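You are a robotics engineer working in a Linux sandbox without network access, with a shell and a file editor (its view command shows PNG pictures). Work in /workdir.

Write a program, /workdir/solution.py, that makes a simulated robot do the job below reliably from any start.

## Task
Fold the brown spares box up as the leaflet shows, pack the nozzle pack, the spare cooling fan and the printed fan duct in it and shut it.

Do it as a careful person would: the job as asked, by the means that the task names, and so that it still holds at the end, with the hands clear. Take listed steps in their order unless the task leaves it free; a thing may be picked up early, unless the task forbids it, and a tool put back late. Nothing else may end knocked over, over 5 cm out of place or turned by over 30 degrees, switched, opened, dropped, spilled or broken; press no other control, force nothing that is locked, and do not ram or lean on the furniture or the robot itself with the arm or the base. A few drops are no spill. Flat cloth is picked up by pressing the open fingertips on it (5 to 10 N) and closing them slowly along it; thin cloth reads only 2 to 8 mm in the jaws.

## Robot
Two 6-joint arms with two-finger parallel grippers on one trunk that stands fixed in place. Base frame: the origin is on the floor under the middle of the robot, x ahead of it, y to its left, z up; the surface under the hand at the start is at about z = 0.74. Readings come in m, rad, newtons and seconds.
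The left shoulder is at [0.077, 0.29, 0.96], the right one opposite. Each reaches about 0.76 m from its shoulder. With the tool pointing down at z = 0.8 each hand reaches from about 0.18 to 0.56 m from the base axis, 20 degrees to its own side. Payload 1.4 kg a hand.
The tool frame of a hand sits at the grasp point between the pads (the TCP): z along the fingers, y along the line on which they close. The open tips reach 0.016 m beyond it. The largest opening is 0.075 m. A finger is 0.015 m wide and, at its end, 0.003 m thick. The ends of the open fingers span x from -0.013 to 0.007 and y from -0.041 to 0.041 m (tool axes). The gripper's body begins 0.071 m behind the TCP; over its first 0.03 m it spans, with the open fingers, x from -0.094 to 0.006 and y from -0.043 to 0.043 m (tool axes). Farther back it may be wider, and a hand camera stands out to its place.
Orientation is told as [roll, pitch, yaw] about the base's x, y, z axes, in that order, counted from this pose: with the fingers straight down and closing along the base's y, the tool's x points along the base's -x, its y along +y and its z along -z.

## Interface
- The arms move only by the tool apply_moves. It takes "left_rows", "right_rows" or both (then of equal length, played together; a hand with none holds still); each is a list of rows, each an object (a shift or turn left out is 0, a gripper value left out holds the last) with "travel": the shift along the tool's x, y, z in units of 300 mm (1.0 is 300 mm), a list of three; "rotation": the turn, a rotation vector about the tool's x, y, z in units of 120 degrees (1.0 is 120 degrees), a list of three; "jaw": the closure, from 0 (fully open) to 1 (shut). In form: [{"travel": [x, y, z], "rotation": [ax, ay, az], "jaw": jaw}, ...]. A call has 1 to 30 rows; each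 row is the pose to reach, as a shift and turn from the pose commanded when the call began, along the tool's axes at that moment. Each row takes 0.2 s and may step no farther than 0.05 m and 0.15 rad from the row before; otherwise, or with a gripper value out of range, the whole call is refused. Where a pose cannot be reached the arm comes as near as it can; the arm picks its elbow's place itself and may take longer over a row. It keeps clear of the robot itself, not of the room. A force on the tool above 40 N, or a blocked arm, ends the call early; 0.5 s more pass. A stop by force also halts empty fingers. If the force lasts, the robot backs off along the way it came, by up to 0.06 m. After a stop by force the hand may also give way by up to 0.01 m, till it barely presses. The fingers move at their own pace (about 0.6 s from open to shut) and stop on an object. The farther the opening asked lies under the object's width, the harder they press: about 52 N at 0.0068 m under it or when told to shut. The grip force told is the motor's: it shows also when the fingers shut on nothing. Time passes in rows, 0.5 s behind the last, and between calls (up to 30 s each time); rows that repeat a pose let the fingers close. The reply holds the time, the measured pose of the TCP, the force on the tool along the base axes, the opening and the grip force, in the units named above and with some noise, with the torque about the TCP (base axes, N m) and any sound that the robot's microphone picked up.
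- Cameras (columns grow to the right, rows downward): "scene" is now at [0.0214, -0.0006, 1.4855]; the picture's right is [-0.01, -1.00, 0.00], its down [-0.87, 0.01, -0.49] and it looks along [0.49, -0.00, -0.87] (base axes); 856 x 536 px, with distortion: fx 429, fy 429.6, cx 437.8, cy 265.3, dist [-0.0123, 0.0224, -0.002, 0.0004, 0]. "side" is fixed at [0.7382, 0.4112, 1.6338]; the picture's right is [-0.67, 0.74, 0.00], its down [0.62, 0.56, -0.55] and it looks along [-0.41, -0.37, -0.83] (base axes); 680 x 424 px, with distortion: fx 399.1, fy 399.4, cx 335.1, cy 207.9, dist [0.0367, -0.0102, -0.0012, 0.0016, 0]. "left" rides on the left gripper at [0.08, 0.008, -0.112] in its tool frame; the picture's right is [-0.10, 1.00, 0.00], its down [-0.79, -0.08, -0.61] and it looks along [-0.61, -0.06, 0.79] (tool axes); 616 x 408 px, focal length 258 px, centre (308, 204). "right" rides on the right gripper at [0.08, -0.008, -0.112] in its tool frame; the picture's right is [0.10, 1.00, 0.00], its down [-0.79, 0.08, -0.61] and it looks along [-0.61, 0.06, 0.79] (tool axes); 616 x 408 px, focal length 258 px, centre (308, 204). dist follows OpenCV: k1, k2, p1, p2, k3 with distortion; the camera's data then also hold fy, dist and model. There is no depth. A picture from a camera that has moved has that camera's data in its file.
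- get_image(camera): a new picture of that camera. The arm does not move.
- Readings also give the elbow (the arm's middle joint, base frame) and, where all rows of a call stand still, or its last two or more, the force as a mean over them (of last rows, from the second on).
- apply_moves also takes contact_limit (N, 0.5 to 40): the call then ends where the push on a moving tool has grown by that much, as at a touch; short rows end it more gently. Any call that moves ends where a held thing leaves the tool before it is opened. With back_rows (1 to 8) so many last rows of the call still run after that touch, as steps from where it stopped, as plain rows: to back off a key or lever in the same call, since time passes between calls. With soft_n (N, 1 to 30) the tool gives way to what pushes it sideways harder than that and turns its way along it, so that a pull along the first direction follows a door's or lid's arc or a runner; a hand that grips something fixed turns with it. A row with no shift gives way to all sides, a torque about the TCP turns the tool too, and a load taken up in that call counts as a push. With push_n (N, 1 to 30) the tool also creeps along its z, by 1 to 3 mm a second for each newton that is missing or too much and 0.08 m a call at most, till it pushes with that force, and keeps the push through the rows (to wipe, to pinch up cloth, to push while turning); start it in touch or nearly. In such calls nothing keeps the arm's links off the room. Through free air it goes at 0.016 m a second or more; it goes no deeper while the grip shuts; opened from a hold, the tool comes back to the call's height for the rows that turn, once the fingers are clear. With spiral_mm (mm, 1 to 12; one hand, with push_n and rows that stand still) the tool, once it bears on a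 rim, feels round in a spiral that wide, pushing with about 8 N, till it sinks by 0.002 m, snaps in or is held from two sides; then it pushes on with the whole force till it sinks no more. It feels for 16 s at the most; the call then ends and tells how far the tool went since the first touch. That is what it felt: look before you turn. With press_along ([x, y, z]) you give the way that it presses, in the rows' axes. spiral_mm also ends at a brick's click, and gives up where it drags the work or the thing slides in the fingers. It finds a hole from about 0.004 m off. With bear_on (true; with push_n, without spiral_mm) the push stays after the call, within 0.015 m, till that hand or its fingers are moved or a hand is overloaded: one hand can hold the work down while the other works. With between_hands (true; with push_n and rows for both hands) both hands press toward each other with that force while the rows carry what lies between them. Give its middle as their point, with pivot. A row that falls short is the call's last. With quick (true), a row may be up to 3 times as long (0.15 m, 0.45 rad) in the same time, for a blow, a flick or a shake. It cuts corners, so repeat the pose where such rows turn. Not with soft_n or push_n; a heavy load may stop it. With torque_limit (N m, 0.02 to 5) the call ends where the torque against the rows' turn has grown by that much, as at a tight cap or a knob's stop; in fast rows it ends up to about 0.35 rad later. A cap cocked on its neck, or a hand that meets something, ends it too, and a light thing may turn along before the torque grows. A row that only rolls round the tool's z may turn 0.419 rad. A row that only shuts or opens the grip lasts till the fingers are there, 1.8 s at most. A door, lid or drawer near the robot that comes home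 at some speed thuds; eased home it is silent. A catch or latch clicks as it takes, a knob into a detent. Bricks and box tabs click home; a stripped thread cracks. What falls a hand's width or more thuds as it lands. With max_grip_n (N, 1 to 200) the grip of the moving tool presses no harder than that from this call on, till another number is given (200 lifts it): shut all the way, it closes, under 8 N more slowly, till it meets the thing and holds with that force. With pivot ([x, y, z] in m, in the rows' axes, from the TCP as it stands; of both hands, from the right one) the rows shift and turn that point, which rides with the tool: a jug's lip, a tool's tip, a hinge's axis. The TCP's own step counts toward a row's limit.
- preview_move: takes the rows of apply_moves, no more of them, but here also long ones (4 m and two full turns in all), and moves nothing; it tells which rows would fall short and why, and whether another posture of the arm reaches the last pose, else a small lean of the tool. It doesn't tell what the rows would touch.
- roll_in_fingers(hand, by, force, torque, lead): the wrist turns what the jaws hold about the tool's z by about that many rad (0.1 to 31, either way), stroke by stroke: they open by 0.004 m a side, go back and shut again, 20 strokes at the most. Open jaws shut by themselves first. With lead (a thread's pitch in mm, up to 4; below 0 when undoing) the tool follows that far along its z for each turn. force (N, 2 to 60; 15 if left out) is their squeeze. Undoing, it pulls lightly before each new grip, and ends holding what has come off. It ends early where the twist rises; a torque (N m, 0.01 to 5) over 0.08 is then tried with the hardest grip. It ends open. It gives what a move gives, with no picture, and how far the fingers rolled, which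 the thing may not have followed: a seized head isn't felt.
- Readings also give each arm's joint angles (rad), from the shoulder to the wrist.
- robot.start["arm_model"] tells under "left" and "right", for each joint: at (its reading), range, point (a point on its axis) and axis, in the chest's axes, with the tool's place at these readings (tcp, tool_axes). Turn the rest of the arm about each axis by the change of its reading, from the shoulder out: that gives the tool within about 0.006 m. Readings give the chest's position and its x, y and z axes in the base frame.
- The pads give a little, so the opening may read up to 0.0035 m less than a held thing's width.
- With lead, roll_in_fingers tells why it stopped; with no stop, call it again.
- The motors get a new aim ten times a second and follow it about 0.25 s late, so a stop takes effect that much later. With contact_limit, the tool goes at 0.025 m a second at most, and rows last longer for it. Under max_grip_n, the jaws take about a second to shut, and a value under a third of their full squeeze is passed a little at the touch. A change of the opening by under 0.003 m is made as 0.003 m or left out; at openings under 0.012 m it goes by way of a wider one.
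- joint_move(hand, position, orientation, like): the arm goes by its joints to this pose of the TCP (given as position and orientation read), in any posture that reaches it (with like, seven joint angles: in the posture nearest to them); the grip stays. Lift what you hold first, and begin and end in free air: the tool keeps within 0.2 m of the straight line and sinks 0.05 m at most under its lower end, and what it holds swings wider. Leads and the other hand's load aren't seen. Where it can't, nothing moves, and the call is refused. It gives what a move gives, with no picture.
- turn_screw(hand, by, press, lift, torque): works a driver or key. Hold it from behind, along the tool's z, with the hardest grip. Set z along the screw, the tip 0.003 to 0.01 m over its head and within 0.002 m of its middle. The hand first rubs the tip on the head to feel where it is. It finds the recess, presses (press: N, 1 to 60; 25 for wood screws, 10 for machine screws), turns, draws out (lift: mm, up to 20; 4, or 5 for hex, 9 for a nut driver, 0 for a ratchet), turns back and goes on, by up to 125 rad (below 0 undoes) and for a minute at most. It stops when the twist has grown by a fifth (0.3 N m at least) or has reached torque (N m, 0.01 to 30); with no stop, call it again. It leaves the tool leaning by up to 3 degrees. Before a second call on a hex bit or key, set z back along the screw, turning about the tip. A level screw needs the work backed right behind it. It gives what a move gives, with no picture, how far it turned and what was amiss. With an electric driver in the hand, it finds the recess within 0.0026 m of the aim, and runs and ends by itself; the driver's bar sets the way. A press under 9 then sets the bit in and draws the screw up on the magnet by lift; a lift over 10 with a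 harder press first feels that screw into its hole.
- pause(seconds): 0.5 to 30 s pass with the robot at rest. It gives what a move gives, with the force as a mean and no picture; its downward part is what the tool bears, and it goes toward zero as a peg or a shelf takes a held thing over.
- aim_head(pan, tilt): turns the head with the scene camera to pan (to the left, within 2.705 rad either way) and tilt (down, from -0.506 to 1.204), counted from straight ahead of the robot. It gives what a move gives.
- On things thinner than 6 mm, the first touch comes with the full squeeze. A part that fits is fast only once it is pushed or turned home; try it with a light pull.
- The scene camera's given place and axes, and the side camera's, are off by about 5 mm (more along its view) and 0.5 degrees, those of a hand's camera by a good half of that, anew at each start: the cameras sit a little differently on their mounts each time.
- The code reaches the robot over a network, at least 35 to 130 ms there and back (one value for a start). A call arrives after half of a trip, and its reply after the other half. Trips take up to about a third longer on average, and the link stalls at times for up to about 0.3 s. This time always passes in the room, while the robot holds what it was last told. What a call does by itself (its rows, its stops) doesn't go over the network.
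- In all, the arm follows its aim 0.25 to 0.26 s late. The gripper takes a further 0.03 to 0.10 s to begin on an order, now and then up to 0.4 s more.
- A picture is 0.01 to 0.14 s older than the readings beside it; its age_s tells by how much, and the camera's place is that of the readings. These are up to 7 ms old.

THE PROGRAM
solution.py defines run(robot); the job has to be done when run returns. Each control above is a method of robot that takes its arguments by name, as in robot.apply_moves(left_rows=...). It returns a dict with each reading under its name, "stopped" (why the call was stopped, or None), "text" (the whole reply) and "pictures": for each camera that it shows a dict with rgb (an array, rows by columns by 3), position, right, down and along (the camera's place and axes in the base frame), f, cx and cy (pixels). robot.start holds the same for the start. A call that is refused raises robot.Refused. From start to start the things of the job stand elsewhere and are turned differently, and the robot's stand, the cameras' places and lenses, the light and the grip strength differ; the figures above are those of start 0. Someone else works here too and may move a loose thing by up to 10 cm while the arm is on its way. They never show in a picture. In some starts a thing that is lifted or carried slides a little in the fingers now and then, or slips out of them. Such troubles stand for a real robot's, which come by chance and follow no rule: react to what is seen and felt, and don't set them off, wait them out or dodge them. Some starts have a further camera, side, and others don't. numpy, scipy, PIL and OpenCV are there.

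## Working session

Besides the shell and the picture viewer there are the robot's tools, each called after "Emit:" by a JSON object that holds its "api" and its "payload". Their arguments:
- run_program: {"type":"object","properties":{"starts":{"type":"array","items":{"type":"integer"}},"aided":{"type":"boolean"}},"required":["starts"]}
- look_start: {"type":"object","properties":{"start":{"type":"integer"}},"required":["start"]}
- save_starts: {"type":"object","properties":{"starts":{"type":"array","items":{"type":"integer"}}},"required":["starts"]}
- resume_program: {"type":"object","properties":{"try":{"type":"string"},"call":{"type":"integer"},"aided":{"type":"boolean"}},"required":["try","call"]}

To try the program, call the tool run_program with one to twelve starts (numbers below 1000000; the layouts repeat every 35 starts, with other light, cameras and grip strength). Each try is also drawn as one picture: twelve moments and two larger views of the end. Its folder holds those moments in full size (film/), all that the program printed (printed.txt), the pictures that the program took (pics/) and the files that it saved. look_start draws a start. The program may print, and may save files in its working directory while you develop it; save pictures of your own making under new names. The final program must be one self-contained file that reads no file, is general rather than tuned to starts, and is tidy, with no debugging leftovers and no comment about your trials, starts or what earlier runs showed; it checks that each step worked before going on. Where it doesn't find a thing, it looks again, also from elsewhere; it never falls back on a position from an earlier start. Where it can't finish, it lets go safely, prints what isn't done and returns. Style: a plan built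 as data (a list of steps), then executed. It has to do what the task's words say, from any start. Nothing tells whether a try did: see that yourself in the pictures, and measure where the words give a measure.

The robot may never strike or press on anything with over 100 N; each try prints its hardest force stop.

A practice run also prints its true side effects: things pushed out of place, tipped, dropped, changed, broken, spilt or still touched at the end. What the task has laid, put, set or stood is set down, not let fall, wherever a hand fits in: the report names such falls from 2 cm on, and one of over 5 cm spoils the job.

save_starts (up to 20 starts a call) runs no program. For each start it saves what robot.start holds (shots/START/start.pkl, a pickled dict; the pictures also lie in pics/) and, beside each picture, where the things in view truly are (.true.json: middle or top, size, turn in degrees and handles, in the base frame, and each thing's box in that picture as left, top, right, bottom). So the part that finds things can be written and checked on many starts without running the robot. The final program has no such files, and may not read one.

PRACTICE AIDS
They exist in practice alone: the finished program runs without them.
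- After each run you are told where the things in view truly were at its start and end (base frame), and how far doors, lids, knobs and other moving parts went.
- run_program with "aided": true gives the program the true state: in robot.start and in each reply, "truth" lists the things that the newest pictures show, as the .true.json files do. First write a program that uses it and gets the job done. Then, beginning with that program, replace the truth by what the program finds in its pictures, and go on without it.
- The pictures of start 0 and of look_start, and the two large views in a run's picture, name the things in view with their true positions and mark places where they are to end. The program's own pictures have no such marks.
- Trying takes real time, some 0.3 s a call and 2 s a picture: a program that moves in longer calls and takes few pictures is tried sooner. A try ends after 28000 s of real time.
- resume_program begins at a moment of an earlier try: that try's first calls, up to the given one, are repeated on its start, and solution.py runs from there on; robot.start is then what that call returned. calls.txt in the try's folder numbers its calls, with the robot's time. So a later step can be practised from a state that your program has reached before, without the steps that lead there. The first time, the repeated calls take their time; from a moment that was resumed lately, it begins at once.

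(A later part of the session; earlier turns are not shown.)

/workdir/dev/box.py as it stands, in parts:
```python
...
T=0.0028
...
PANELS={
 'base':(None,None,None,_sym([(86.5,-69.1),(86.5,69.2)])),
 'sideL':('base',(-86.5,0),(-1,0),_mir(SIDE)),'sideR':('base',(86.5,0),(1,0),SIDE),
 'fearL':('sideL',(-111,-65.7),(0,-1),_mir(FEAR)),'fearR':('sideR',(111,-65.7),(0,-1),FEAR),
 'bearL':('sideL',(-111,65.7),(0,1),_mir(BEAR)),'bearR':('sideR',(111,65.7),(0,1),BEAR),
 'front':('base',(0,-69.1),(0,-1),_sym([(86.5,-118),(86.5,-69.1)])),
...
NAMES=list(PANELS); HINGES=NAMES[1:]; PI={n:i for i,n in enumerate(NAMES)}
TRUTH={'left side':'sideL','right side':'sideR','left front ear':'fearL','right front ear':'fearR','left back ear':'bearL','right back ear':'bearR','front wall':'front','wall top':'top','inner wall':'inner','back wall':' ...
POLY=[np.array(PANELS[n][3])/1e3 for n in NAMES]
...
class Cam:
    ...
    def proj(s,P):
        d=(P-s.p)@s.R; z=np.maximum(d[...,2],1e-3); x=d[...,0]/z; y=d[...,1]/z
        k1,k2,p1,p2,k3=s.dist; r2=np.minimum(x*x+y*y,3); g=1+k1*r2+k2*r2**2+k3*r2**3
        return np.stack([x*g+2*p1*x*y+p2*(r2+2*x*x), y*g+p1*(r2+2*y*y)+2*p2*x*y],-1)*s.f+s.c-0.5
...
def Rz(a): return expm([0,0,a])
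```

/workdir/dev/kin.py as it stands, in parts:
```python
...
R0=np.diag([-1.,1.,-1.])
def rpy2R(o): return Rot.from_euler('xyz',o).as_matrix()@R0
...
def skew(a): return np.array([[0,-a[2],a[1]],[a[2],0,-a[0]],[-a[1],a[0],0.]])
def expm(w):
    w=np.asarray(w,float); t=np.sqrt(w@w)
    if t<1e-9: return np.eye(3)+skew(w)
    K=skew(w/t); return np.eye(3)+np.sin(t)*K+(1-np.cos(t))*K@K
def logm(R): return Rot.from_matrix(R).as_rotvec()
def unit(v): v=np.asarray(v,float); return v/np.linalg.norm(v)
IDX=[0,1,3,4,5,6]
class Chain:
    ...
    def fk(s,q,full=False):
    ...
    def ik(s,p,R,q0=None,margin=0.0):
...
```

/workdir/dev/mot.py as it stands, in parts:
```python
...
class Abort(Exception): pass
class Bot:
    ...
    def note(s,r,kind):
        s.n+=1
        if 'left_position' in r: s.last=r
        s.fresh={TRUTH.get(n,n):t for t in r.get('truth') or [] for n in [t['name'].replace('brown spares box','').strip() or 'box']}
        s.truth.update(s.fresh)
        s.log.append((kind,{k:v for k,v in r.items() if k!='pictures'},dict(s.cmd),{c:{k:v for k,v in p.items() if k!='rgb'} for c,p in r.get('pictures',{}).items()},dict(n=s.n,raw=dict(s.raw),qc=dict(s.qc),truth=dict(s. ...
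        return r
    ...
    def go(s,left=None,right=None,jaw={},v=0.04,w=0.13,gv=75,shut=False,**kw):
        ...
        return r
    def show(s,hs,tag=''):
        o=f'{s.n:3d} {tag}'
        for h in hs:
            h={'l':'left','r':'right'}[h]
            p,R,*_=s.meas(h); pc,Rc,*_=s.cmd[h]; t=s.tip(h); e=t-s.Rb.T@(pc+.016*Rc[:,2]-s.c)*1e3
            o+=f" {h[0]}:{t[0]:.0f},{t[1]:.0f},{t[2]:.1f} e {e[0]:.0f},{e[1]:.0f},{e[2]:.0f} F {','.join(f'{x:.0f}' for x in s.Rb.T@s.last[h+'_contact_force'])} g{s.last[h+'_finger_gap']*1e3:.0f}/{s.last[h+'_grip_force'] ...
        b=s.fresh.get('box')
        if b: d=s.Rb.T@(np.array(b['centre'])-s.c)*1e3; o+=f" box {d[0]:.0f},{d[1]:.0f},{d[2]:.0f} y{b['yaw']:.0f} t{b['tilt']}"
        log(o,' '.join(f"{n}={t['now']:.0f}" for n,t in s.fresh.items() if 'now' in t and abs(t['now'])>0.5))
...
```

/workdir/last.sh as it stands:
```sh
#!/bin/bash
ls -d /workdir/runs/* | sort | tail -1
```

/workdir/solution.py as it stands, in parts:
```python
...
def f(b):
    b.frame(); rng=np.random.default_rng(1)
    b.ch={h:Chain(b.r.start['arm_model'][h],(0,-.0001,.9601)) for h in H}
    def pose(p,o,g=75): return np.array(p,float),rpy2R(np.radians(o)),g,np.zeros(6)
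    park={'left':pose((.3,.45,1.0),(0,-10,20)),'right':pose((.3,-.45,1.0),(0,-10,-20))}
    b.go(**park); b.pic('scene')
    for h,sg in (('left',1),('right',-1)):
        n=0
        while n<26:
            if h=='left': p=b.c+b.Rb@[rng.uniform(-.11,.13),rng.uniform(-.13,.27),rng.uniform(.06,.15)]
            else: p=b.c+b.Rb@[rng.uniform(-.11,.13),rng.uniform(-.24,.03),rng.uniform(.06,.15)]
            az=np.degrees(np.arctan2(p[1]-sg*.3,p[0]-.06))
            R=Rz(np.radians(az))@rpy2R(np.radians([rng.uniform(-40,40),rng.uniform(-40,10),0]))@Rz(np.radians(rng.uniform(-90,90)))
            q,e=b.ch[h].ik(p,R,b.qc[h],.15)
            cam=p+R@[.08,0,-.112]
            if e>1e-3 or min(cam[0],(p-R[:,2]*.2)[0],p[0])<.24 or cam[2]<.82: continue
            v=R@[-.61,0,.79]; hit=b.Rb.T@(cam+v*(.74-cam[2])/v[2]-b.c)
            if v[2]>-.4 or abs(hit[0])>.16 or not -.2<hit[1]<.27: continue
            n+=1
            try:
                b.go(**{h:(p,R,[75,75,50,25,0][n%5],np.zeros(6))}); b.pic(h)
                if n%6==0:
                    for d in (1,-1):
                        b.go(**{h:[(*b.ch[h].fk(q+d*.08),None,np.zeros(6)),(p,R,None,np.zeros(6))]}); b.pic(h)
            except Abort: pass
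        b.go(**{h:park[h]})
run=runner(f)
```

```bash
cd /workdir; d=$(./last.sh); cat $d/log.txt | cut -c1-200; python3 dev/mont.py $(ls $d/pics/*_left.png $d/pics/*_right.png| grep -v /000_ | sed -n '1~5p') -c 4 -s 0.6
```

```text
   >> ["left hand out of reach, approached as far as the arm can: row 1 (row 1: the arm would meet the robot's body; short by 0.004 m and 0.017 rad)"]
STOPPED None
   IK short left 0.003 [0.12 1.43 0.28 1.52 1.14 0.37]
   IK short left 0.027 [0.14 1.33 0.46 1.46 1.19 0.27]
   IK short left 0.047 [0.17 1.33 0.46 1.46 1.24 0.17]
   IK short left 0.052 [0.19 1.32 0.46 1.44 1.29 0.08]
   IK short left 0.057 [ 0.22  1.32  0.46  1.44  1.34 -0.01]
   IK short left 0.061 [ 0.25  1.32  0.46  1.44  1.4  -0.1 ]
   IK short left 0.065 [ 0.28  1.31  0.46  1.45  1.45 -0.18]
   IK short left 0.068 [ 0.31  1.31  0.46  1.47  1.51 -0.26]
   IK short left 0.07 [ 0.34  1.31  0.46  1.51  1.56 -0.35]
   IK short left 0.052 [ 0.37  1.32  0.44  1.52  1.62 -0.43]
   IK short left 0.024 [ 0.4   1.36  0.39  1.52  1.68 -0.51]
   IK short left 0.018 [0.83 1.33 0.38 1.52 2.08 0.22]
   IK short left 0.056 [0.82 1.28 0.45 1.52 2.01 0.32]
   IK short left 0.066 [0.81 1.21 0.58 1.52 1.93 0.41]
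   IK short left 0.08 [0.8  1.21 0.58 1.51 1.86 0.51]
   IK short left 0.087 [0.78 1.21 0.58 1.52 1.78 0.59]
   IK short left 0.094 [0.77 1.21 0.58 1.52 1.7  0.67]
   IK short left 0.088 [0.76 1.28 0.44 1.52 1.61 0.75]
   IK short left 0.086 [0.74 1.35 0.33 1.52 1.53 0.83]
   IK short left 0.034 [0.73 1.23 0.61 1.52 1.45 0.91]
```

View /workdir/tmp/a.png

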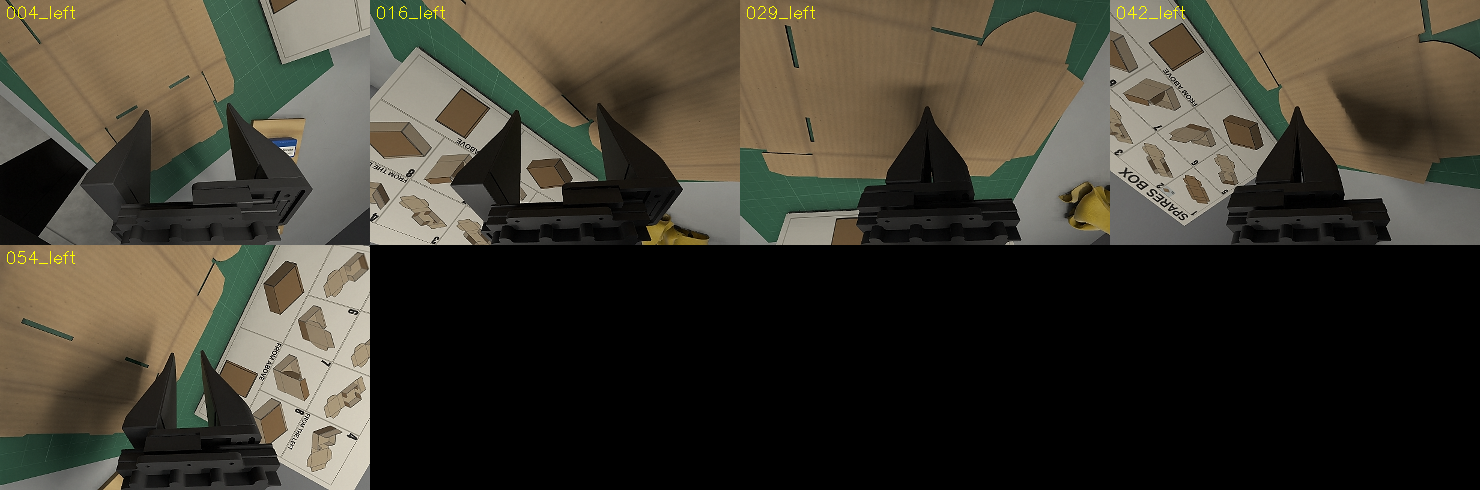

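```bash
cd /workdir; cat > dev/see.py <<'EOF'
"""articulated edge measurement"""
import numpy as np,cv2,json
from kin import *
from box import PANELS,NAMES,PI,POLY,T,Cam,Rz,_inside
from scipy.ndimage import map_coordinates as mc
NP=len(NAMES)
PARENT=[PI.get(PANELS[n][0],-1) for n in NAMES]
PIVOT=np.array([[*(PANELS[n][1] or (0,0)),0] for n in NAMES])/1e3
AXIS=np.array([[d[1],-d[0],0.] for n in NAMES for d in [PANELS[n][2] or (0,0)]])
CARRIES=np.eye(NP,dtype=bool)
for i in range(1,NP): CARRIES[:,i]|=CARRIES[:,PARENT[i]]
def halfplanes(P):
    e=np.roll(P,-1,0)-P; n=np.stack([e[:,1],-e[:,0]],1); n/=np.linalg.norm(n,axis=1)[:,None]
    return n,(n*P).sum(1)
HALF=[halfplanes(P) for P in POLY]
def outline(step=.004):
    S=[]
    for i,P in enumerate(POLY):
        for a,b,n in zip(P,np.roll(P,-1,0),HALF[i][0]):
            k=max(1,int(np.linalg.norm(b-a)/step))
            for u in (np.arange(k)+.5)/k:
                p=a+(b-a)*u
                if NAMES[i]=='inner' and p[1]<-.171 and .032<abs(p[0])<.065: p=p+n*.0025
                S.append((i,*p,0,*n,0))
    S=np.array(S); return S[:,0].astype(int),S[:,1:4],S[:,4:7]
EI,EP,EN=outline()
def posed(R0,t0,ang):
    R=[R0];t=[t0]
    for i in range(1,NP):
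        Rl=expm(AXIS[i]*ang[i]); p=PARENT[i]
        R.append(R[p]@Rl); t.append(R[p]@(PIVOT[i]-Rl@PIVOT[i])+t[p])
    return np.array(R),np.array(t)
def cast(R,t,eye,X,skip=None,grow=0.):
    """first panel on the rays from eye through X, and where (1 = at X)"""
    best=np.full(len(X),np.inf); who=np.full(len(X),-1)
    for i in range(NP):
        o=(eye-t[i])@R[i]; d=(X-eye)@R[i]
        s=(np.sign(o[2])*T/2-o[2])/np.where(abs(d[:,2])<1e-9,1e-9,d[:,2])
        n,c=HALF[i]; hit=(s>0)&(s<best)&((o[:2]+s[:,None]*d[:,:2])@n.T<c+grow).all(1)
        if skip is not None: hit&=skip!=i
        best[hit]=s[hit]; who[hit]=i
    return who,best
def load(p):
    c=json.load(open(p[:-4]+'.json')); c['rgb']=cv2.imread(p)[...,::-1]; return Cam(c)
def visible(cam,R,t):
    eye=np.einsum('pij,pi->pj',R,cam.p-t)[EI]
    side=np.sign(eye[:,2])*np.where(((eye-EP)*EN).sum(1)>0,-1,1)
    X=np.einsum('nij,nj->ni',R[EI],EP+side[:,None]*[0,0,T/2])+t[EI]
    N=np.einsum('nij,nj->ni',R[EI],EN); D=np.cross(R[EI][:,:,2],N)
    ray=X-cam.p; dist=np.linalg.norm(ray,axis=1); ray/=dist[:,None]
    out=np.cross(ray,D); sn=np.linalg.norm(out,axis=1); out/=sn[:,None]
    mid=np.einsum('nij,nj->ni',R[EI],EP-.004*EN)+t[EI]
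    out*=np.sign(((X-mid)*out).sum(1))[:,None]
    uv=cam.proj(X); h,w=cam.rgb.shape[:2]; z=(X-cam.p)@cam.R[:,2]
    k=np.where((z>.03)&(z>.45*dist)&(sn>.3)&(uv>4).all(1)&(uv<[w-5,h-5]).all(1))[0]
    px=dist[k]/cam.f[0]
    who,s=cast(R,t,cam.p,X[k]-out[k]*px[:,None]*1.5,EI[k]); free=s>1-.003/dist[k]
    back,s=cast(R,t,cam.p,X[k]+out[k]*px[:,None]*3); free&=s>1-.003/dist[k]
    flush=(back>=0)&(abs(s-1)*dist[k]<.012)&(abs((R[back][:,:,2]*R[EI[k]][:,:,2]).sum(1))>.9)
    k,back=k[free&~flush],back[free&~flush]
    tn=cam.proj(X[k]+D[k]*.001)-uv[k]; n=np.stack([tn[:,1],-tn[:,0]],1); n/=np.linalg.norm(n,axis=1)[:,None]
    sc=((cam.proj(X[k]+out[k]*.001)-uv[k])*n).sum(1)*1e3
    return k,X[k],uv[k],n*np.sign(sc)[:,None],out[k]*abs(sc)[:,None],back
def prepare(cam):
    cam.im=cv2.GaussianBlur(cam.rgb.astype(np.float32),(0,0),.6)
def search(cam,uv,n,rad,oncard):
    """offset (px) of the card's edge along n for each sample; nan where none"""
    m=int(np.max(rad))+4; ts=np.arange(-m,m+1.)
    g=(uv[:,None]+n[:,None]*ts[None,:,None]).astype(np.float32)
    v=cv2.remap(cam.im,g[...,0],g[...,1],cv2.INTER_LINEAR,borderMode=cv2.BORDER_REPLICATE)
    s=v.sum(-1); warm=(2*v[...,0]-v[...,1]-v[...,2])/(s+20)
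    a,b=slice(0,-6),slice(6,None)
    wi,wo=(warm[:,:-6]+warm[:,1:-5])/2,(warm[:,6:]+warm[:,5:-1])/2
    lin=2*v[...,0]-v[...,1]-v[...,2]
    d=(lin[:,2:-4]-lin[:,4:-2])
    finger=(s[:,b]<.45*s[:,a])&(wo>-.05)
    score=np.where((wi>.13)&(wi<.40)&(wo<.09)&~finger,d/(s[:,a]+60),0)
    dl=abs(s[:,2:-4]-s[:,4:-2])
    score2=np.where((wi>.13)&(wo>.13),dl/(s[:,a]+s[:,b]+60),0)
    score=np.where(oncard[:,None],score2,score); d=np.where(oncard[:,None],dl,d)
    tt=ts[3:-3]; rad=np.broadcast_to(rad,len(uv))[:,None]
    peak=np.pad((d[:,1:-1]>=d[:,:-2])&(d[:,1:-1]>d[:,2:]),((0,0),(1,1)))
    k=(score*peak*np.exp(-.5*(tt/rad)**2)*(abs(tt)<=rad)).argmax(1); i=np.arange(len(k))
    good=(score[i,k]>.025)&peak[i,k]; k=np.clip(k,1,d.shape[1]-2)
    p,q,r=d[i,k-1],d[i,k],d[i,k+1]
    return np.where(good,tt[k]+np.clip(.5*(p-r)/np.minimum(p-2*q+r,-1e-6),-1,1),np.nan)
def fitcam(cam,R,t):
    prepare(cam); R0,p0=cam.R.copy(),cam.p.copy(); x=np.zeros(6); Pi=np.diag(1/np.array([.03]*3+[.2]*3)**2)
    for rad in [25,18,12,8,5,3,3,3]:
        k,X,uv,n,G,back=visible(cam,R,t); o=search(cam,uv,n,rad,back>=0); ok=np.isfinite(o)
        J=-np.c_[G,np.cross(X-cam.p,G)][ok]; o=o[ok]; dx=np.zeros(6)
        for it in range(6):
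            w=1/(1+((o-J@dx)/max(.5,rad/5))**2)/.3
            Hs=J.T*w@J+Pi; dx=np.linalg.solve(Hs,J.T*w@o-Pi@x)
        x+=dx; cam.R=expm(x[3:])@R0; cam.p=p0+x[:3]
    e=o-J@dx
    return x,ok.sum(),len(ok),np.median(abs(e)),Hs,R0,p0,(k[ok],e/np.linalg.norm(G[ok],axis=1),np.linalg.norm(G[ok],axis=1))
EOF
cat > tmp/cal3.py <<'EOF'
import sys,glob,pickle; sys.path.insert(0,'dev')
from see import *
from box import TRUTH
def boxtruth(tr):
    ctr={'box':(0,0),'lid':(0,182.15),'inner':(0,-149.3),'back':(0,93.65),'front':(0,-93.55),'top':(0,-121.35),'sideL':(-111.1,0),'sideR':(111.1,0)}
    n=[k for k in ctr if k in tr]; A=np.array([ctr[k] for k in n])/1e3; B=np.array([tr[k]['centre'][:2] for k in n])
    a,b=A-A.mean(0),B-B.mean(0); y=np.arctan2((a[:,0]*b[:,1]-a[:,1]*b[:,0]).sum(),(a*b).sum())
    return np.r_[B.mean(0)-Rz(y)[:2,:2]@A.mean(0),.74+T/2],y
if __name__=='__main__':
  for run in sys.argv[1:]:
    log=pickle.load(open(run+'/log.pkl','rb')); c,a=boxtruth(log[-1][4]['truth']); R,t=posed(Rz(a),c,np.zeros(15))
    files=sorted(f for f in glob.glob(run+'/pics/*.png') if not f.split('/')[-1].startswith('000'))
    pics=[log[i-1] for i,l in enumerate(log) if l[0]=='pic']; out=[]
    for f,l in zip(files,pics):
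        h=f.split('_')[-1][:-4]
        if h not in('left','right'): continue
        cam=load(f); x,n,N,e,Hs,R0,p0,res=fitcam(cam,R,t)
        if '-v' in sys.flags or 1: print(f[-13:-4],n,N,round(e,2),np.round(x[:3]*1e3,1),np.round(np.degrees(x[3:]),1))
        out.append(dict(h=h,r=l[1],cmd=l[4]['qc'][h],x=x,H=Hs,R0=R0,p0=p0,n=n,e=e,res=res,f=f))
    pickle.dump(out,open(run+'/cal.pkl','wb'))
EOF
sed -i "s/if '-v' in sys.flags or 1: //" tmp/cal3.py; time python3 tmp/cal3.py runs/019_start30
```

```text
/004_left 141 171 0.15 [1.7 0.8 8.9] [ 4.4 -1.9 -0.9]
/007_left 152 169 0.14 [3.3 1.5 4.5] [ 4.9  0.2 -1. ]
/009_left 216 285 0.24 [ 2.2 -2.2  2.9] [ 4.3  1.  -0.5]
/011_left 187 209 0.17 [-1.   3.5 -5.2] [ 4.  -1.7 -1.8]
/014_left 129 135 0.22 [  4.6 -12.9  -6.5] [ 2.8  3.3 -1.6]
/016_left 104 141 0.22 [ -0.3 -13.8 -12.5] [4.3 1.  0.9]
/019_left 106 142 0.22 [  0.1 -14.5 -12.9] [4.5 0.9 1.2]
/021_left 100 137 0.28 [  2.3 -12.9 -12.4] [4.4 1.2 1.2]
/024_left 155 249 0.27 [ 8.8 -6.6 11.4] [ 5.5 -0.6 -0.3]
/026_left 191 265 0.25 [ 3.  -0.9 -0.1] [ 4.7  2.2 -0.2]
/029_left 181 234 0.22 [ 1.1 -7.5 -2.3] [ 4.2  1.1 -2.2]
/031_left 186 228 0.22 [-1.3 -5.8 -3. ] [ 3.9  2.2 -0.3]
/033_left 140 170 0.1 [6.7 4.6 6.6] [ 4.6 -0.2 -1.8]
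/036_left 127 140 0.15 [9.1 2.  6.2] [ 5.2 -1.5 -0.4]
/040_left 265 316 0.18 [ -1.7  -1.3 -12.2] [ 4.3 -1.2 -1.3]
/042_left 137 173 0.18 [  8.8 -14.6 -10. ] [3.3 2.9 1.1]
/044_left 90 124 0.13 [-7.5 -3.3  1.1] [ 0.3  0.7 -2.7]
/047_left 154 203 0.35 [10.8 -4.6  6.5] [ 4.3  1.7 -1.5]
/049_left 228 274 0.21 [-0.4 -0.8  0.2] [ 4.6  0.9 -0.7]
/051_left 104 141 0.19 [ -7.3 -13.7  -3.5] [ 6.  -2.9  0.2]
/054_left 105 142 0.17 [ -7.9 -15.1  -4.3] [ 6.1 -2.9  0. ]
/056_left 111 140 0.2 [ -4.1 -11.2  -1.8] [ 5.7 -2.3  0.1]
real	0m1.575s
user	0m1.605s
sys	0m0.080s
```

```bash
cd /workdir; ls runs/015_start0/film; python3 dev/mont.py $(ls runs/015_start0/film/*.png | sed -n '5p') $(ls runs/015_start0/pics/*side.png | tail -1) -c 2 -s 1.2; python3 - <<'EOF'
import pickle,numpy as np
np.set_printoptions(suppress=True,precision=4)
m=pickle.load(open('/workdir/shots/0/start.pkl','rb'))['arm_model']['left']
for k,v in m.items(): print(k,np.array(v).tolist() if not isinstance(v,str) else v)
EOF
```

```text
00_27s.png
01_35s.png
02_42s.png
03_42s.png
04_48s.png
05_55s.png
06_62s.png
07_71s.png
08_81s.png
09_81s.png
10_106s.png
11_106s.png
at [0.51679, 0.23178, 0.0, 1.50325, 1.40394, 1.56312, 0.51417]
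range [[-2.58309, 3.01942], [-1.53589, 2.05949], [0.0, 0.0], [0.03491, 3.05433], [-1.53589, 1.53589], [0.03491, 3.10669], [-2.05949, 2.05949]]
point [[0.06, 0.3, -0.0409], [0.0774, 0.2901, 0.0], [0.0774, 0.2901, 0.0], [0.1301, 0.2601, 0.2569], [0.3488, 0.1359, 0.2761], [0.3833, 0.1163, 0.2022], [0.3489, 0.1355, 0.1668]]
axis [[0.0, 0.0, -1.0], [0.4941, 0.8694, 0.0], [0.0, 0.0, 0.0], [0.4941, 0.8694, 0.0], [0.4941, 0.8694, 0.0], [0.8694, -0.4941, 0.0026], [0.0015, 0.0079, 1.0]]
slides [False, False, False, False, False, False, False]
tcp [0.3047, 0.1346, 0.0358]
tool_axes [[-1.0, 0.0026, 0.0015], [0.0026, 1.0, -0.0079], [-0.0015, -0.0079, -1.0]]
```

View /workdir/tmp/a.png

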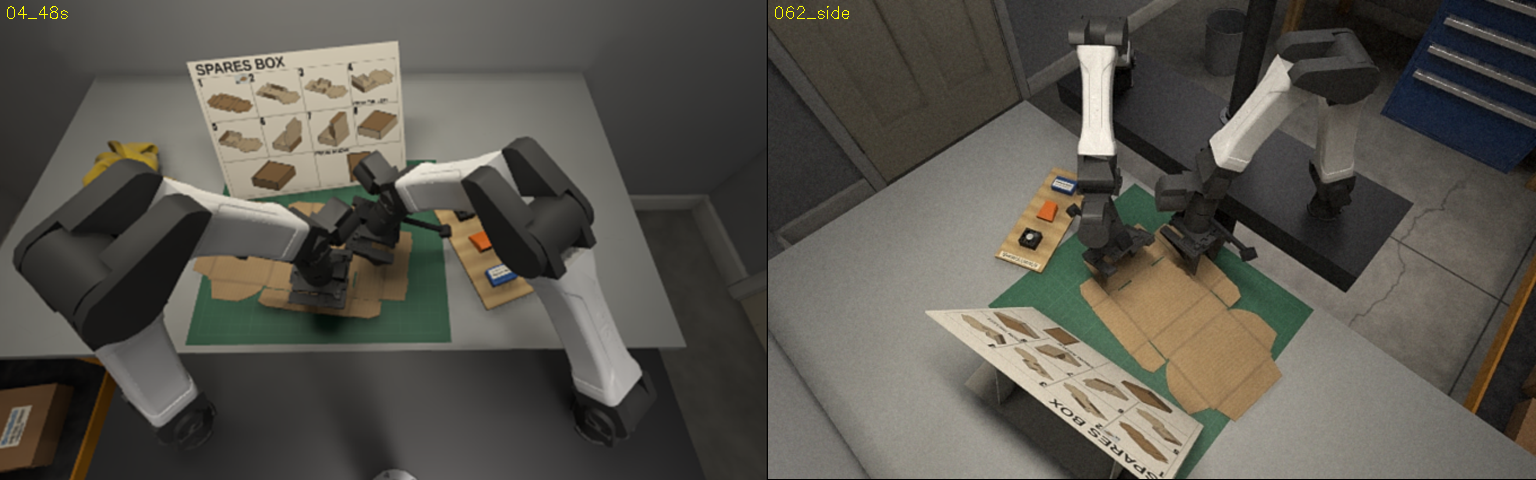

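```bash
cd /workdir; python3 - <<'EOF'
s=open('dev/mot.py').read()
s=s.replace("    def show(s,hs,tag=''):","""    def jgo(s,h,q,g=None):
        c=s.ch[h]; q0=s.qc[h]; g=s.cmd[h][2] if g is None else g
        n=int(np.abs(q-q0).sum()/.085)+2; Q=[q0+(q-q0)*j/n for j in range(1,n+1)]
        for a in range(0,n,30):
            p0,Rc=s.raw[h]; raw=[c.fk(x) for x in Q[a:a+30]]
            r=s.r.apply_moves(**{h+'_rows':[dict(travel=(Rc.T@(p-p0)/0.3).tolist(),rotation=(logm(Rc.T@R)/np.radians(120)).tolist(),jaw=1-g/75) for p,R in raw]})
            s.raw[h]=raw[-1]; s.qc[h]=Q[a:a+30][-1]; s.cmd[h]=(*raw[-1],g,np.zeros(6)); s.note(r,'go')
            if r['stopped'] or 'short' in r['text']:
                log('STOPPED',r['stopped'],[l for l in r['text'].split('\\n') if 'short' in l]); s.qc[h]=s.q(h); s.raw[h]=(np.array(r[h+'_position']),rpy2R(r[h+'_orientation'])); raise Abort()
    def show(s,hs,tag=''):""")
open('dev/mot.py','w').write(s)
s=open('solution.py').read()
s=s.replace("b.go(**{h:(p,R,[75,75,50,25,0][n%5],np.zeros(6))})","b.jgo(h,q,[75,75,50,25,0][n%5])").replace("b.go(**{h:[(*b.ch[h].fk(q+d*.08),None,np.zeros(6)),(p,R,None,np.zeros(6))]})","b.jgo(h,q+d*.08); b.jgo(h,q)").replace("b.go(**{h:park[h]})","b.jgo(h,b.ch[h].ik(*park[h][:2],b.qc[h])[0])").replace("n<26","n<36").replace("n%6==0","n%9==0")
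s=s.replace("            n+=1","            if min(b.ch[h].fk(b.qc[h]+(q-b.qc[h])*u)[0][2] for u in np.linspace(0,1,9))<.795: continue\n            n+=1")
open('solution.py','w').write(s)
EOF
```

```text
(no output)
```

Emit:
{"api": "run_program", "payload": {"starts": [30], "aided": true}}

```text
start 30: the program ran to its end; ended at 693 s after 247 calls; force stops 0; side effects: none; picture: runs/020_start30/film.png
truly, at the start (base frame, m): brown spares box middle [0.406, 0.064, 0.741], turned -8.0 degrees; nozzle pack middle [0.528, -0.223, 0.758], turned -38.0 degrees; brown spares box inside top [0.406, 0.066, 0.743], turned -8.0 degrees; spare cooling fan middle [0.424, -0.357, 0.759], turned -38.0 degrees; printed fan duct middle [0.476, -0.29, 0.759], turned -38.0 degrees; brown spares box left front ear middle [0.283, -0.014, 0.741], turned to -0.0 degrees (shut 90.0, open 0.0); brown spares box left side middle [0.295, 0.08, 0.741], turned to -0.0 degrees (shut 90.0, open 0.0); brown spares box front wall middle [0.393, -0.029, 0.741], turned to -0.0 degrees (shut 90.0, open 0.0); brown spares box wall top middle [0.389, -0.056, 0.741], turned to -0.0 degrees (shut 90.0, open 0.0); brown spares box left back ear middle [0.308, 0.172, 0.741], turned to 0.0 degrees (shut 90.0, open 0.0); brown spares box inner wall middle [0.385, -0.083, 0.741], turned to 0.0 degrees (shut 90.0, open 0.0); brown spares box back wall middle [0.418, 0.157, 0.741], turned to -0.0 degrees (shut 90.0, open 0.0); brown spares box left lid wing middle [0.332, 0.262, 0.741], turned to 0.0 degrees (shut 90.0, open 0.0); brown spares box right front ear middle [0.503, -0.045, 0.741], turned to -0.0 degrees (shut 90.0, open 0.0); brown spares box right side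 middle [0.516, 0.049, 0.741], turned to -0.0 degrees (shut 90.0, open 0.0); spares order board middle [0.473, -0.294, 0.744], turned -38.0 degrees
truly, at the end (base frame, m): brown spares box middle [0.406, 0.064, 0.741], turned -8.0 degrees; nozzle pack middle [0.528, -0.223, 0.758], turned -38.0 degrees; brown spares box inside top [0.406, 0.066, 0.743], turned -8.0 degrees; spare cooling fan middle [0.424, -0.357, 0.759], turned -38.0 degrees; printed fan duct middle [0.476, -0.29, 0.759], turned -38.0 degrees; brown spares box lid flap middle [0.442, 0.328, 0.741], turned to 0.0 degrees (shut 90.0, open 0.0); brown spares box left lid wing middle [0.332, 0.262, 0.741], turned to 0.0 degrees (shut 90.0, open 0.0); spares order board middle [0.473, -0.294, 0.744], turned -38.0 degrees; brown spares box lid middle [0.431, 0.245, 0.741], turned to -0.0 degrees (shut 90.0, open 0.0); brown spares box left back ear middle [0.308, 0.172, 0.741], turned to 0.0 degrees (shut 90.0, open 0.0); brown spares box back wall middle [0.418, 0.157, 0.741], turned to -0.0 degrees (shut 90.0, open 0.0); brown spares box right lid wing middle [0.53, 0.234, 0.741], turned to 0.0 degrees (shut 90.0, open 0.0); brown spares box left side middle [0.295, 0.08, 0.741], turned to -0.0 degrees (shut 90.0, open 0.0)
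truly, parts that move: brown spares box left front ear turns from 90 (shut) to 0 (open) degrees: -0 at the start, -0 to -0 on the way, -0 at the end; brown spares box left side turns from 90 (shut) to 0 (open) degrees: -0 at the start, -0 to -0 on the way, -0 at the end; brown spares box front wall turns from 90 (shut) to 0 (open) degrees: -0 at the start, -0 to -0 on the way, -0 at the end; brown spares box wall top turns from 90 (shut) to 0 (open) degrees: -0 at the start, -0 to -0 on the way, -0 at the end; brown spares box left back ear turns from 90 (shut) to 0 (open) degrees: 0 at the start, 0 to 0 on the way, 0 at the end; brown spares box inner wall turns from 90 (shut) to 0 (open) degrees: 0 at the start, 0 to 0 on the way, 0 at the end; brown spares box back wall turns from 90 (shut) to 0 (open) degrees: -0 at the start, -0 to -0 on the way, -0 at the end; brown spares box left lid wing turns from 90 (shut) to 0 (open) degrees: 0 at the start, 0 to 0 on the way, 0 at the end
```

```bash
cd /workdir; d=$(./last.sh); cat $d/log.txt | cut -c1-200; python3 tmp/cal3.py $d | awk '$4>0.4 || $2<60'
cat > tmp/cal4.py <<'EOF'
import sys,pickle; sys.path.insert(0,'dev')
from kin import *
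np.set_printoptions(suppress=True,linewidth=200,precision=2)
run=sys.argv[1]; D=pickle.load(open(run+'/cal.pkl','rb')); am=pickle.load(open(run+'/log.pkl','rb'))[0][1]['arm_model']
def tau(c,q):
    p,R,J,P=c.fk(q,True); A=J[3:].T
    ms=[(1,(P[1]+P[2])/2,1.47),(2,(P[2]+P[3])/2,0.98),(3,(P[3]+P[4])/2,0.47),(4,P[5],0.4),(5,P[5]+0.04*R[:,2],0.6)]
    return np.array([sum(A[j]@np.cross(x-P[j],[0,0,-9.81*m]) for k,x,m in ms if k>=j) for j in range(6)])
for h in('left','right'):
    c=Chain(am[h],(0,0,.96)); rows=[]
    for d in D:
        if d['h']!=h or d['n']<60 or d['e']>.45: continue
        q=np.array(d['r'][h+'_joint angles'])[IDX]; p,R,J,P=c.fk(q,True); A=J[3:].T
        Jc=np.vstack([np.cross(A,d['p0']-P).T,A.T]); tip=p+.016*R[:,2]
        M=np.eye(6); M[:3,3:]=-skew(tip-d['p0'])
        mount=np.zeros((6,6)); mount[:3,:3]=R; mount[3:,3:]=R
        base=np.eye(6); base[:3,3:]=-skew(d['p0']-P[0])
        rows.append((q,Jc,M,mount,base,d,tau(c,q)))
    if not rows: continue
    F={'off':lambda r:r[1]*.04,'mount':lambda r:r[3]*([.003]*3+[.006]*3),'base':lambda r:r[4]*([.003]*3+[.006]*3),
       'compl':lambda r:r[1]*r[6]*[0,.005,.005,.02,.02,0],'lash':lambda r:r[1]*np.tanh((r[5]['cmd']-r[0])/.002)*.005,
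       'lashg':lambda r:r[1]*np.tanh(r[6]/.1)*.005,
       'scale':lambda r:r[1]*(r[0]-[.3,.8,1,.7,1.57,0])*.02,'sin2':lambda r:np.c_[r[1]*np.sin(2*r[0]),r[1]*np.cos(2*r[0])]*.01}
    for use in (['off','mount'],['off','mount','compl'],['off','mount','lash'],['off','mount','scale'],['off','mount','base'],['off','mount','sin2'],['off','mount','compl','lash'],['off','mount','compl','lash','scale'],['off','mount','compl','lash','scale','base','lashg']):
        W=np.diag([1e3]*3+[1/.004]*3)
        A=np.vstack([W@r[2]@np.hstack([F[u](r) for u in use]) for r in rows]); y=np.concatenate([W@r[2]@r[5]['x'] for r in rows])
        x=np.linalg.solve(A.T@A+np.eye(A.shape[1]),A.T@y); e=(y-A@x).reshape(-1,6)
        print(h,len(rows),use,'tip rms',e[:,:3].std(0),'rot',e[:,3:].std(0)*.23)
        if len(use)==5:
            for i,u in enumerate(use): print('   ',u,x[6*i:6*i+6])
EOF
python3 tmp/cal4.py $d
```

```text
208_right 161 276 0.44 [13.1  0.6 -0. ] [-1.9  2.4  3.6]
276_right 140 168 0.42 [13.2  1.7 -3.6] [-0.9  3.   3.1]
left 44 ['off', 'mount'] tip rms [2.71 3.24 2.29] rot [0.47 0.5  0.41]
left 44 ['off', 'mount', 'compl'] tip rms [2.15 3.27 1.68] rot [0.49 0.54 0.42]
left 44 ['off', 'mount', 'lash'] tip rms [2.48 3.14 2.06] rot [0.47 0.5  0.36]
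left 44 ['off', 'mount', 'scale'] tip rms [1.63 1.89 1.72] rot [0.51 0.51 0.51]
left 44 ['off', 'mount', 'base'] tip rms [1.44 1.48 1.47] rot [0.46 0.43 0.41]
left 44 ['off', 'mount', 'sin2'] tip rms [1.58 1.9  1.55] rot [0.49 0.53 0.47]
left 44 ['off', 'mount', 'compl', 'lash'] tip rms [2.06 3.11 1.61] rot [0.49 0.53 0.37]
left 44 ['off', 'mount', 'compl', 'lash', 'scale'] tip rms [1.49 1.84 1.65] rot [0.49 0.51 0.48]
    off [ 0.6   1.56 -1.93  1.17  1.72 -0.19]
    mount [ 1.42 -0.62 -0.22  0.74  0.47  0.22]
    compl [ 0.   -0.35  0.77  0.53 -0.69  0.  ]
    lash [-0.46 -0.35  0.04  0.47 -0.2  -0.29]
    scale [-1.15  0.31  0.58  0.78 -0.19  0.14]
left 44 ['off', 'mount', 'compl', 'lash', 'scale', 'base', 'lashg'] tip rms [1.24 1.39 1.35] rot [0.44 0.44 0.37]
right 44 ['off', 'mount'] tip rms [1.37 1.72 1.18] rot [0.5  0.3  0.22]
right 44 ['off', 'mount', 'compl'] tip rms [1.05 1.66 1.16] rot [0.46 0.26 0.22]
right 44 ['off', 'mount', 'lash'] tip rms [1.26 1.18 1.16] rot [0.5  0.3  0.17]
right 44 ['off', 'mount', 'scale'] tip rms [0.9  1.49 1.15] rot [0.47 0.27 0.21]
right 44 ['off', 'mount', 'base'] tip rms [0.91 1.36 0.85] rot [0.49 0.28 0.21]
right 44 ['off', 'mount', 'sin2'] tip rms [0.9  1.48 1.12] rot [0.47 0.28 0.21]
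right 44 ['off', 'mount', 'compl', 'lash'] tip rms [0.93 1.16 1.13] rot [0.46 0.26 0.17]
right 44 ['off', 'mount', 'compl', 'lash', 'scale'] tip rms [0.75 1.08 1.13] rot [0.46 0.26 0.16]
    off [-0.21  0.12 -0.84  0.5  -0.5  -1.94]
    mount [ 0.44  0.17 -0.96 -0.55 -0.   -0.32]
    compl [0.   0.24 0.36 0.86 0.38 0.  ]
    lash [-0.65 -0.15  0.02  0.15 -0.14  0.15]
    scale [-0.27  0.13  0.48  0.28  0.07 -0.03]
right 44 ['off', 'mount', 'compl', 'lash', 'scale', 'base', 'lashg'] tip rms [0.55 1.01 0.8 ] rot [0.4  0.26 0.12]
```

```bash
cd /workdir; python3 - <<'EOF'
s=open('tmp/cal4.py').read()
a=s.index("    for use in"); 
s=s[:a]+'''    F['base']=lambda r:r[4]*([.01]*3+[.01]*3)
    def link(j):
        def f(r):
            p,R,J,P=c.fk(r[0],True); a=J[3:,j]; b=unit(P[j]-P[j-1]); b=unit(b-a*(a@b)); Rl=np.c_[a,b,np.cross(a,b)]
            M=np.eye(6); M[:3,3:]=-skew(r[5]['p0']-P[j]); B=np.zeros((6,6)); B[:3,:3]=Rl*.003; B[3:,3:]=Rl*.01; return M@B
        return f
    for j in (2,3,4): F['l%d'%j]=link(j)
    for use in (['off','mount','base'],['off','mount','base','lash'],['off','mount','base','lash','compl'],['off','mount','base','lash','scale'],['off','mount','base','lash','lashg'],['off','mount','base','lash','compl','l2','l3','l4']):
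        A=[];y=[];A2=[];y2=[]
        for r in rows:
            Cv=np.linalg.inv(r[5]['H'])*9+r[1]@r[1].T*.002**2; W=np.linalg.cholesky(np.linalg.inv(Cv)).T; B=np.hstack([F[u](r) for u in use])
            A.append(W@B); y.append(W@r[5]['x']); A2.append(r[2]@B); y2.append(r[2]@r[5]['x'])
        A,y,A2,y2=np.vstack(A),np.concatenate(y),np.vstack(A2),np.concatenate(y2)
        x=np.linalg.solve(A.T@A+np.eye(A.shape[1]),A.T@y); e=(y2-A2@x).reshape(-1,6)
        print(h,use[3:],'chi',round((y-A@x).std(),2),'tip rms',e[:,:3].std(0)*1e3,'rot',e[:,3:].std(0)*57)
        if 'l2' in use or use[3:]==['lash','compl']:
            for i,u in enumerate(use): print('   ',u,x[6*i:6*i+6])
'''
open('tmp/cal4.py','w').write(s)
EOF
python3 tmp/cal4.py runs/020_start30
```

```text
left [] chi 1.09 tip rms [1.54 1.56 1.58] rot [0.47 0.43 0.42]
left ['lash'] chi 0.97 tip rms [1.47 1.59 1.57] rot [0.48 0.45 0.37]
left ['lash', 'compl'] chi 0.8 tip rms [1.37 1.51 1.55] rot [0.48 0.53 0.36]
    off [ 0.53 -0.37 -0.37  1.31  1.88 -0.19]
    mount [ 1.25 -0.55  1.02  1.22  0.38  0.19]
    base [ 1.04 -0.48 -0.54 -0.73 -0.4  -0.13]
    lash [-0.58  0.05  0.01 -0.03 -0.19 -0.15]
    compl [0.   0.23 0.6  0.84 1.06 0.  ]
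left ['lash', 'scale'] chi 0.81 tip rms [1.36 1.46 1.51] rot [0.48 0.49 0.36]
left ['lash', 'lashg'] chi 0.86 tip rms [1.46 1.57 1.56] rot [0.47 0.49 0.37]
left ['lash', 'compl', 'l2', 'l3', 'l4'] chi 0.73 tip rms [1.34 1.45 1.48] rot [0.48 0.5  0.36]
    off [ 0.51 -0.09 -0.21  1.07  1.85 -0.11]
    mount [ 1.24 -0.54  0.76  1.17  0.36  0.17]
    base [ 1.15 -0.44 -0.7  -0.77 -0.45 -0.13]
    lash [-0.49  0.03  0.02 -0.05 -0.11 -0.1 ]
    compl [0.   0.11 0.29 0.64 1.   0.  ]
    l2 [-0.07 -0.35  0.03 -0.05 -0.22 -0.42]
    l3 [-0.07 -0.61 -0.38  0.27 -0.11 -0.26]
    l4 [ 0.02 -0.49 -0.07  0.46  0.75  0.34]
right [] chi 0.88 tip rms [0.96 1.39 0.84] rot [0.5  0.29 0.2 ]
right ['lash'] chi 0.74 tip rms [0.83 0.95 0.83] rot [0.49 0.29 0.13]
right ['lash', 'compl'] chi 0.64 tip rms [0.71 0.91 0.83] rot [0.45 0.25 0.13]
    off [-0.15 -0.05  0.22  0.47 -0.69 -1.83]
    mount [ 0.42 -0.   -1.55 -0.84  0.24 -0.28]
    base [ 0.49  0.14 -0.4  -0.18 -1.49 -0.04]
    lash [-0.61 -0.11 -0.09  0.08 -0.24 -0.08]
    compl [ 0.    0.22 -0.29  0.58  0.44  0.  ]
right ['lash', 'scale'] chi 0.66 tip rms [0.72 0.91 0.88] rot [0.45 0.26 0.13]
right ['lash', 'lashg'] chi 0.64 tip rms [0.64 1.   0.8 ] rot [0.43 0.26 0.13]
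right ['lash', 'compl', 'l2', 'l3', 'l4'] chi 0.62 tip rms [0.67 0.88 0.86] rot [0.44 0.25 0.13]
    off [-0.21  0.03  0.07  0.47 -0.64 -1.8 ]
    mount [ 0.44  0.03 -1.44 -0.84  0.22 -0.28]
    base [ 0.38  0.11 -0.48 -0.12 -1.55 -0.05]
    lash [-0.63 -0.11 -0.1   0.05 -0.23 -0.06]
    compl [ 0.    0.18 -0.13  0.6   0.48  0.  ]
    l2 [ 0.03  0.37 -0.01  0.02  0.12 -0.14]
    l3 [ 0.03  0.2  -0.12  0.12 -0.03 -0.2 ]
    l4 [ 0.18  0.03 -0.03 -0.16  0.02 -0.07]
```

```bash
cd /workdir; cat > tmp/res.py <<'EOF'
import sys,pickle; sys.path.insert(0,'dev')
from see import *
D=pickle.load(open(sys.argv[1]+'/cal.pkl','rb'))
k=np.concatenate([d['res'][0] for d in D]); e=np.concatenate([d['res'][1] for d in D])*1e3; g=np.concatenate([d['res'][2] for d in D])/1e3
print('px bias by scale',[(a,round(float(np.median((e*g)[(g>a)&(g<a+.4)])),2)) for a in (.2,.6,1.,1.4,1.8)])
for i,n in enumerate(NAMES):
    P=POLY[i]
    for j,(a,b) in enumerate(zip(P,np.roll(P,-1,0))):
        s=np.where((EI==i)&(EN[:,:2]@HALF[i][0][j]>.9999))[0]
        m=np.isin(k,s)&(g>.7)
        if m.sum()>12:
            parts=[m&np.isin(k,x) for x in np.array_split(s,min(len(s),4))]
            v=[round(float(np.median(e[x])),1) if x.sum()>2 else None for x in parts]
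            if max(abs(x or 0) for x in v)>.25: print(n,(a*1e3).round(1),(b*1e3).round(1),m.sum(),v)
EOF
python3 tmp/res.py runs/020_start30; python3 - <<'EOF'
import pickle
l=pickle.load(open('/workdir/runs/020_start30/log.pkl','rb'))
for k,v in l[-1][4]['truth'].items(): print(k,{a:b for a,b in v.items() if a in('size','handles','pivot','axis','hinge')})
EOF
```

```text
px bias by scale [(0.2, -0.01), (0.6, 0.02), (1.0, 0.02), (1.4, 0.06), (1.8, -0.02)]
base [86.5 69.2] [-86.5  69.2] 32 [-2.1, -2.4, 1.1, 0.9]
sideL [-86.5  65.7] [-135.7   65.7] 21 [0.3, 0.9, None, 0.4]
sideR [135.7  65.7] [86.5 65.7] 25 [0.5, None, None, None]
fearL [-134.5  -65.7] [-134.5 -106. ] 439 [-0.5, -0.5, -0.5, -0.6]
fearL [-134.5 -106. ] [-125. -125.] 213 [-0.8, -0.6, -0.6, -0.7]
fearL [ -88.5 -125. ] [-88.5 -65.7] 53 [-1.7, None, None, None]
fearR [ 125. -125.] [ 134.5 -106. ] 270 [-0.5, -0.5, -0.6, -0.6]
fearR [ 134.5 -106. ] [134.5 -65.7] 556 [-0.2, -0.3, -0.4, -0.4]
fearR [ 88.5 -65.7] [  88.5 -125. ] 27 [None, None, None, -1.6]
bearL [-88.5 121.5] [-124.5  121.5] 248 [0.2, 0.3, 0.3, 0.3]
bearL [-124.5  121.5] [-134.5  103.5] 113 [-0.3, -0.7, -0.8, -0.8]
bearL [-134.5  103.5] [-134.5   65.7] 287 [-0.7, -0.6, -0.6, -0.6]
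bearL [-88.5  65.7] [-88.5 121.5] 23 [None, None, None, -1.6]
bearR [134.5  65.7] [134.5 103.5] 419 [-0.5, -0.6, -0.5, -0.6]
bearR [134.5 103.5] [124.5 121.5] 221 [-0.7, -0.5, -0.4, -0.3]
bearR [124.5 121.5] [ 88.5 121.5] 428 [0.6, 0.6, 0.5, 0.5]
top [ -84.  -124.7] [  84.  -124.7] 36 [None, None, None, 0.8]
back [ 86.5 118.1] [-86.5 118.1] 69 [0.5, None, -0.3, 0.4]
lid [ 83.  118.1] [ 83.  246.2] 163 [-0.7, None, None, -0.5]
lid [ 83.  246.2] [-83.  246.2] 207 [0.1, 0.0, -1.9, -0.0]
lid [-83.  246.2] [-83.  118.1] 90 [-0.2, 1.7, None, 0.0]
wingL [-122.  224.] [-122.  168.] 259 [0.8, 0.7, 0.8, 0.7]
wingL [-122.  168.] [-110.  148.] 111 [-0.1, 0.3, 0.5, 0.2]
wingL [-110.  148.] [-100.  135.] 95 [0.4, 0.6, 0.5, 0.1]
wingL [-100.  135.] [-91. 127.] 81 [0.5, 0.4, -0.0]
wingR [ 91. 127.] [100. 135.] 132 [0.1, 0.5, 0.4]
wingR [100. 135.] [110. 148.] 192 [0.7, 0.9, 0.9, 0.7]
wingR [110. 148.] [122. 168.] 222 [0.7, 0.5, 0.2, -0.1]
wingR [122. 168.] [122. 224.] 463 [0.3, 0.3, 0.3, 0.3]
box {'size': [0.173, 0.138, 0.003]}
nozzle pack {'size': [0.058, 0.038, 0.018]}
inside {'size': [0.146, 0.101]}
spare cooling fan {'size': [0.04, 0.04, 0.02]}
printed fan duct {'size': [0.042, 0.044, 0.02]}
fearL {'handles': [[0.289, -0.038, 0.741]], 'axis': [-0.99, 0.14, 0.0], 'pivot': [0.286, 0.015, 0.741]}
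sideL {'axis': [0.14, 0.99, 0.0], 'pivot': [0.32, 0.076, 0.741]}
front {'axis': [-0.99, 0.14, 0.0], 'pivot': [0.396, -0.004, 0.741]}
top {'axis': [-0.99, 0.14, 0.0], 'pivot': [0.389, -0.053, 0.741]}
bearL {'handles': [[0.321, 0.191, 0.741]], 'axis': [0.99, -0.14, 0.0], 'pivot': [0.304, 0.145, 0.741]}
inner {'handles': [[0.383, -0.099, 0.741]], 'axis': [-0.99, 0.14, 0.0], 'pivot': [0.389, -0.059, 0.741]}
back {'axis': [0.99, -0.14, 0.0], 'pivot': [0.415, 0.133, 0.741]}
wingL {'handles': [[0.319, 0.275, 0.741]], 'axis': [0.14, 0.99, 0.0], 'pivot': [0.349, 0.256, 0.741]}
fearR {'handles': [[0.495, -0.067, 0.741]], 'axis': [-0.99, 0.14, 0.0], 'pivot': [0.507, -0.016, 0.741]}
sideR {'axis': [-0.14, -0.99, 0.0], 'pivot': [0.491, 0.053, 0.741]}
spares order board {'size': [0.12, 0.29, 0.009]}
flap {'handles': [[0.444, 0.341, 0.741]], 'axis': [0.99, -0.14, 0.0], 'pivot': [0.439, 0.308, 0.741]}
lid {'axis': [0.99, -0.14, 0.0], 'pivot': [0.422, 0.181, 0.741]}
wingR {'handles': [[0.546, 0.244, 0.741]], 'axis': [-0.14, -0.99, 0.0], 'pivot': [0.512, 0.234, 0.741]}
bearR {'handles': [[0.527, 0.163, 0.741]], 'axis': [0.99, -0.14, 0.0], 'pivot': [0.525, 0.114, 0.741]}
box leaflet {'size': [0.42, 0.193, 0.265]}
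yellow towel {}
```

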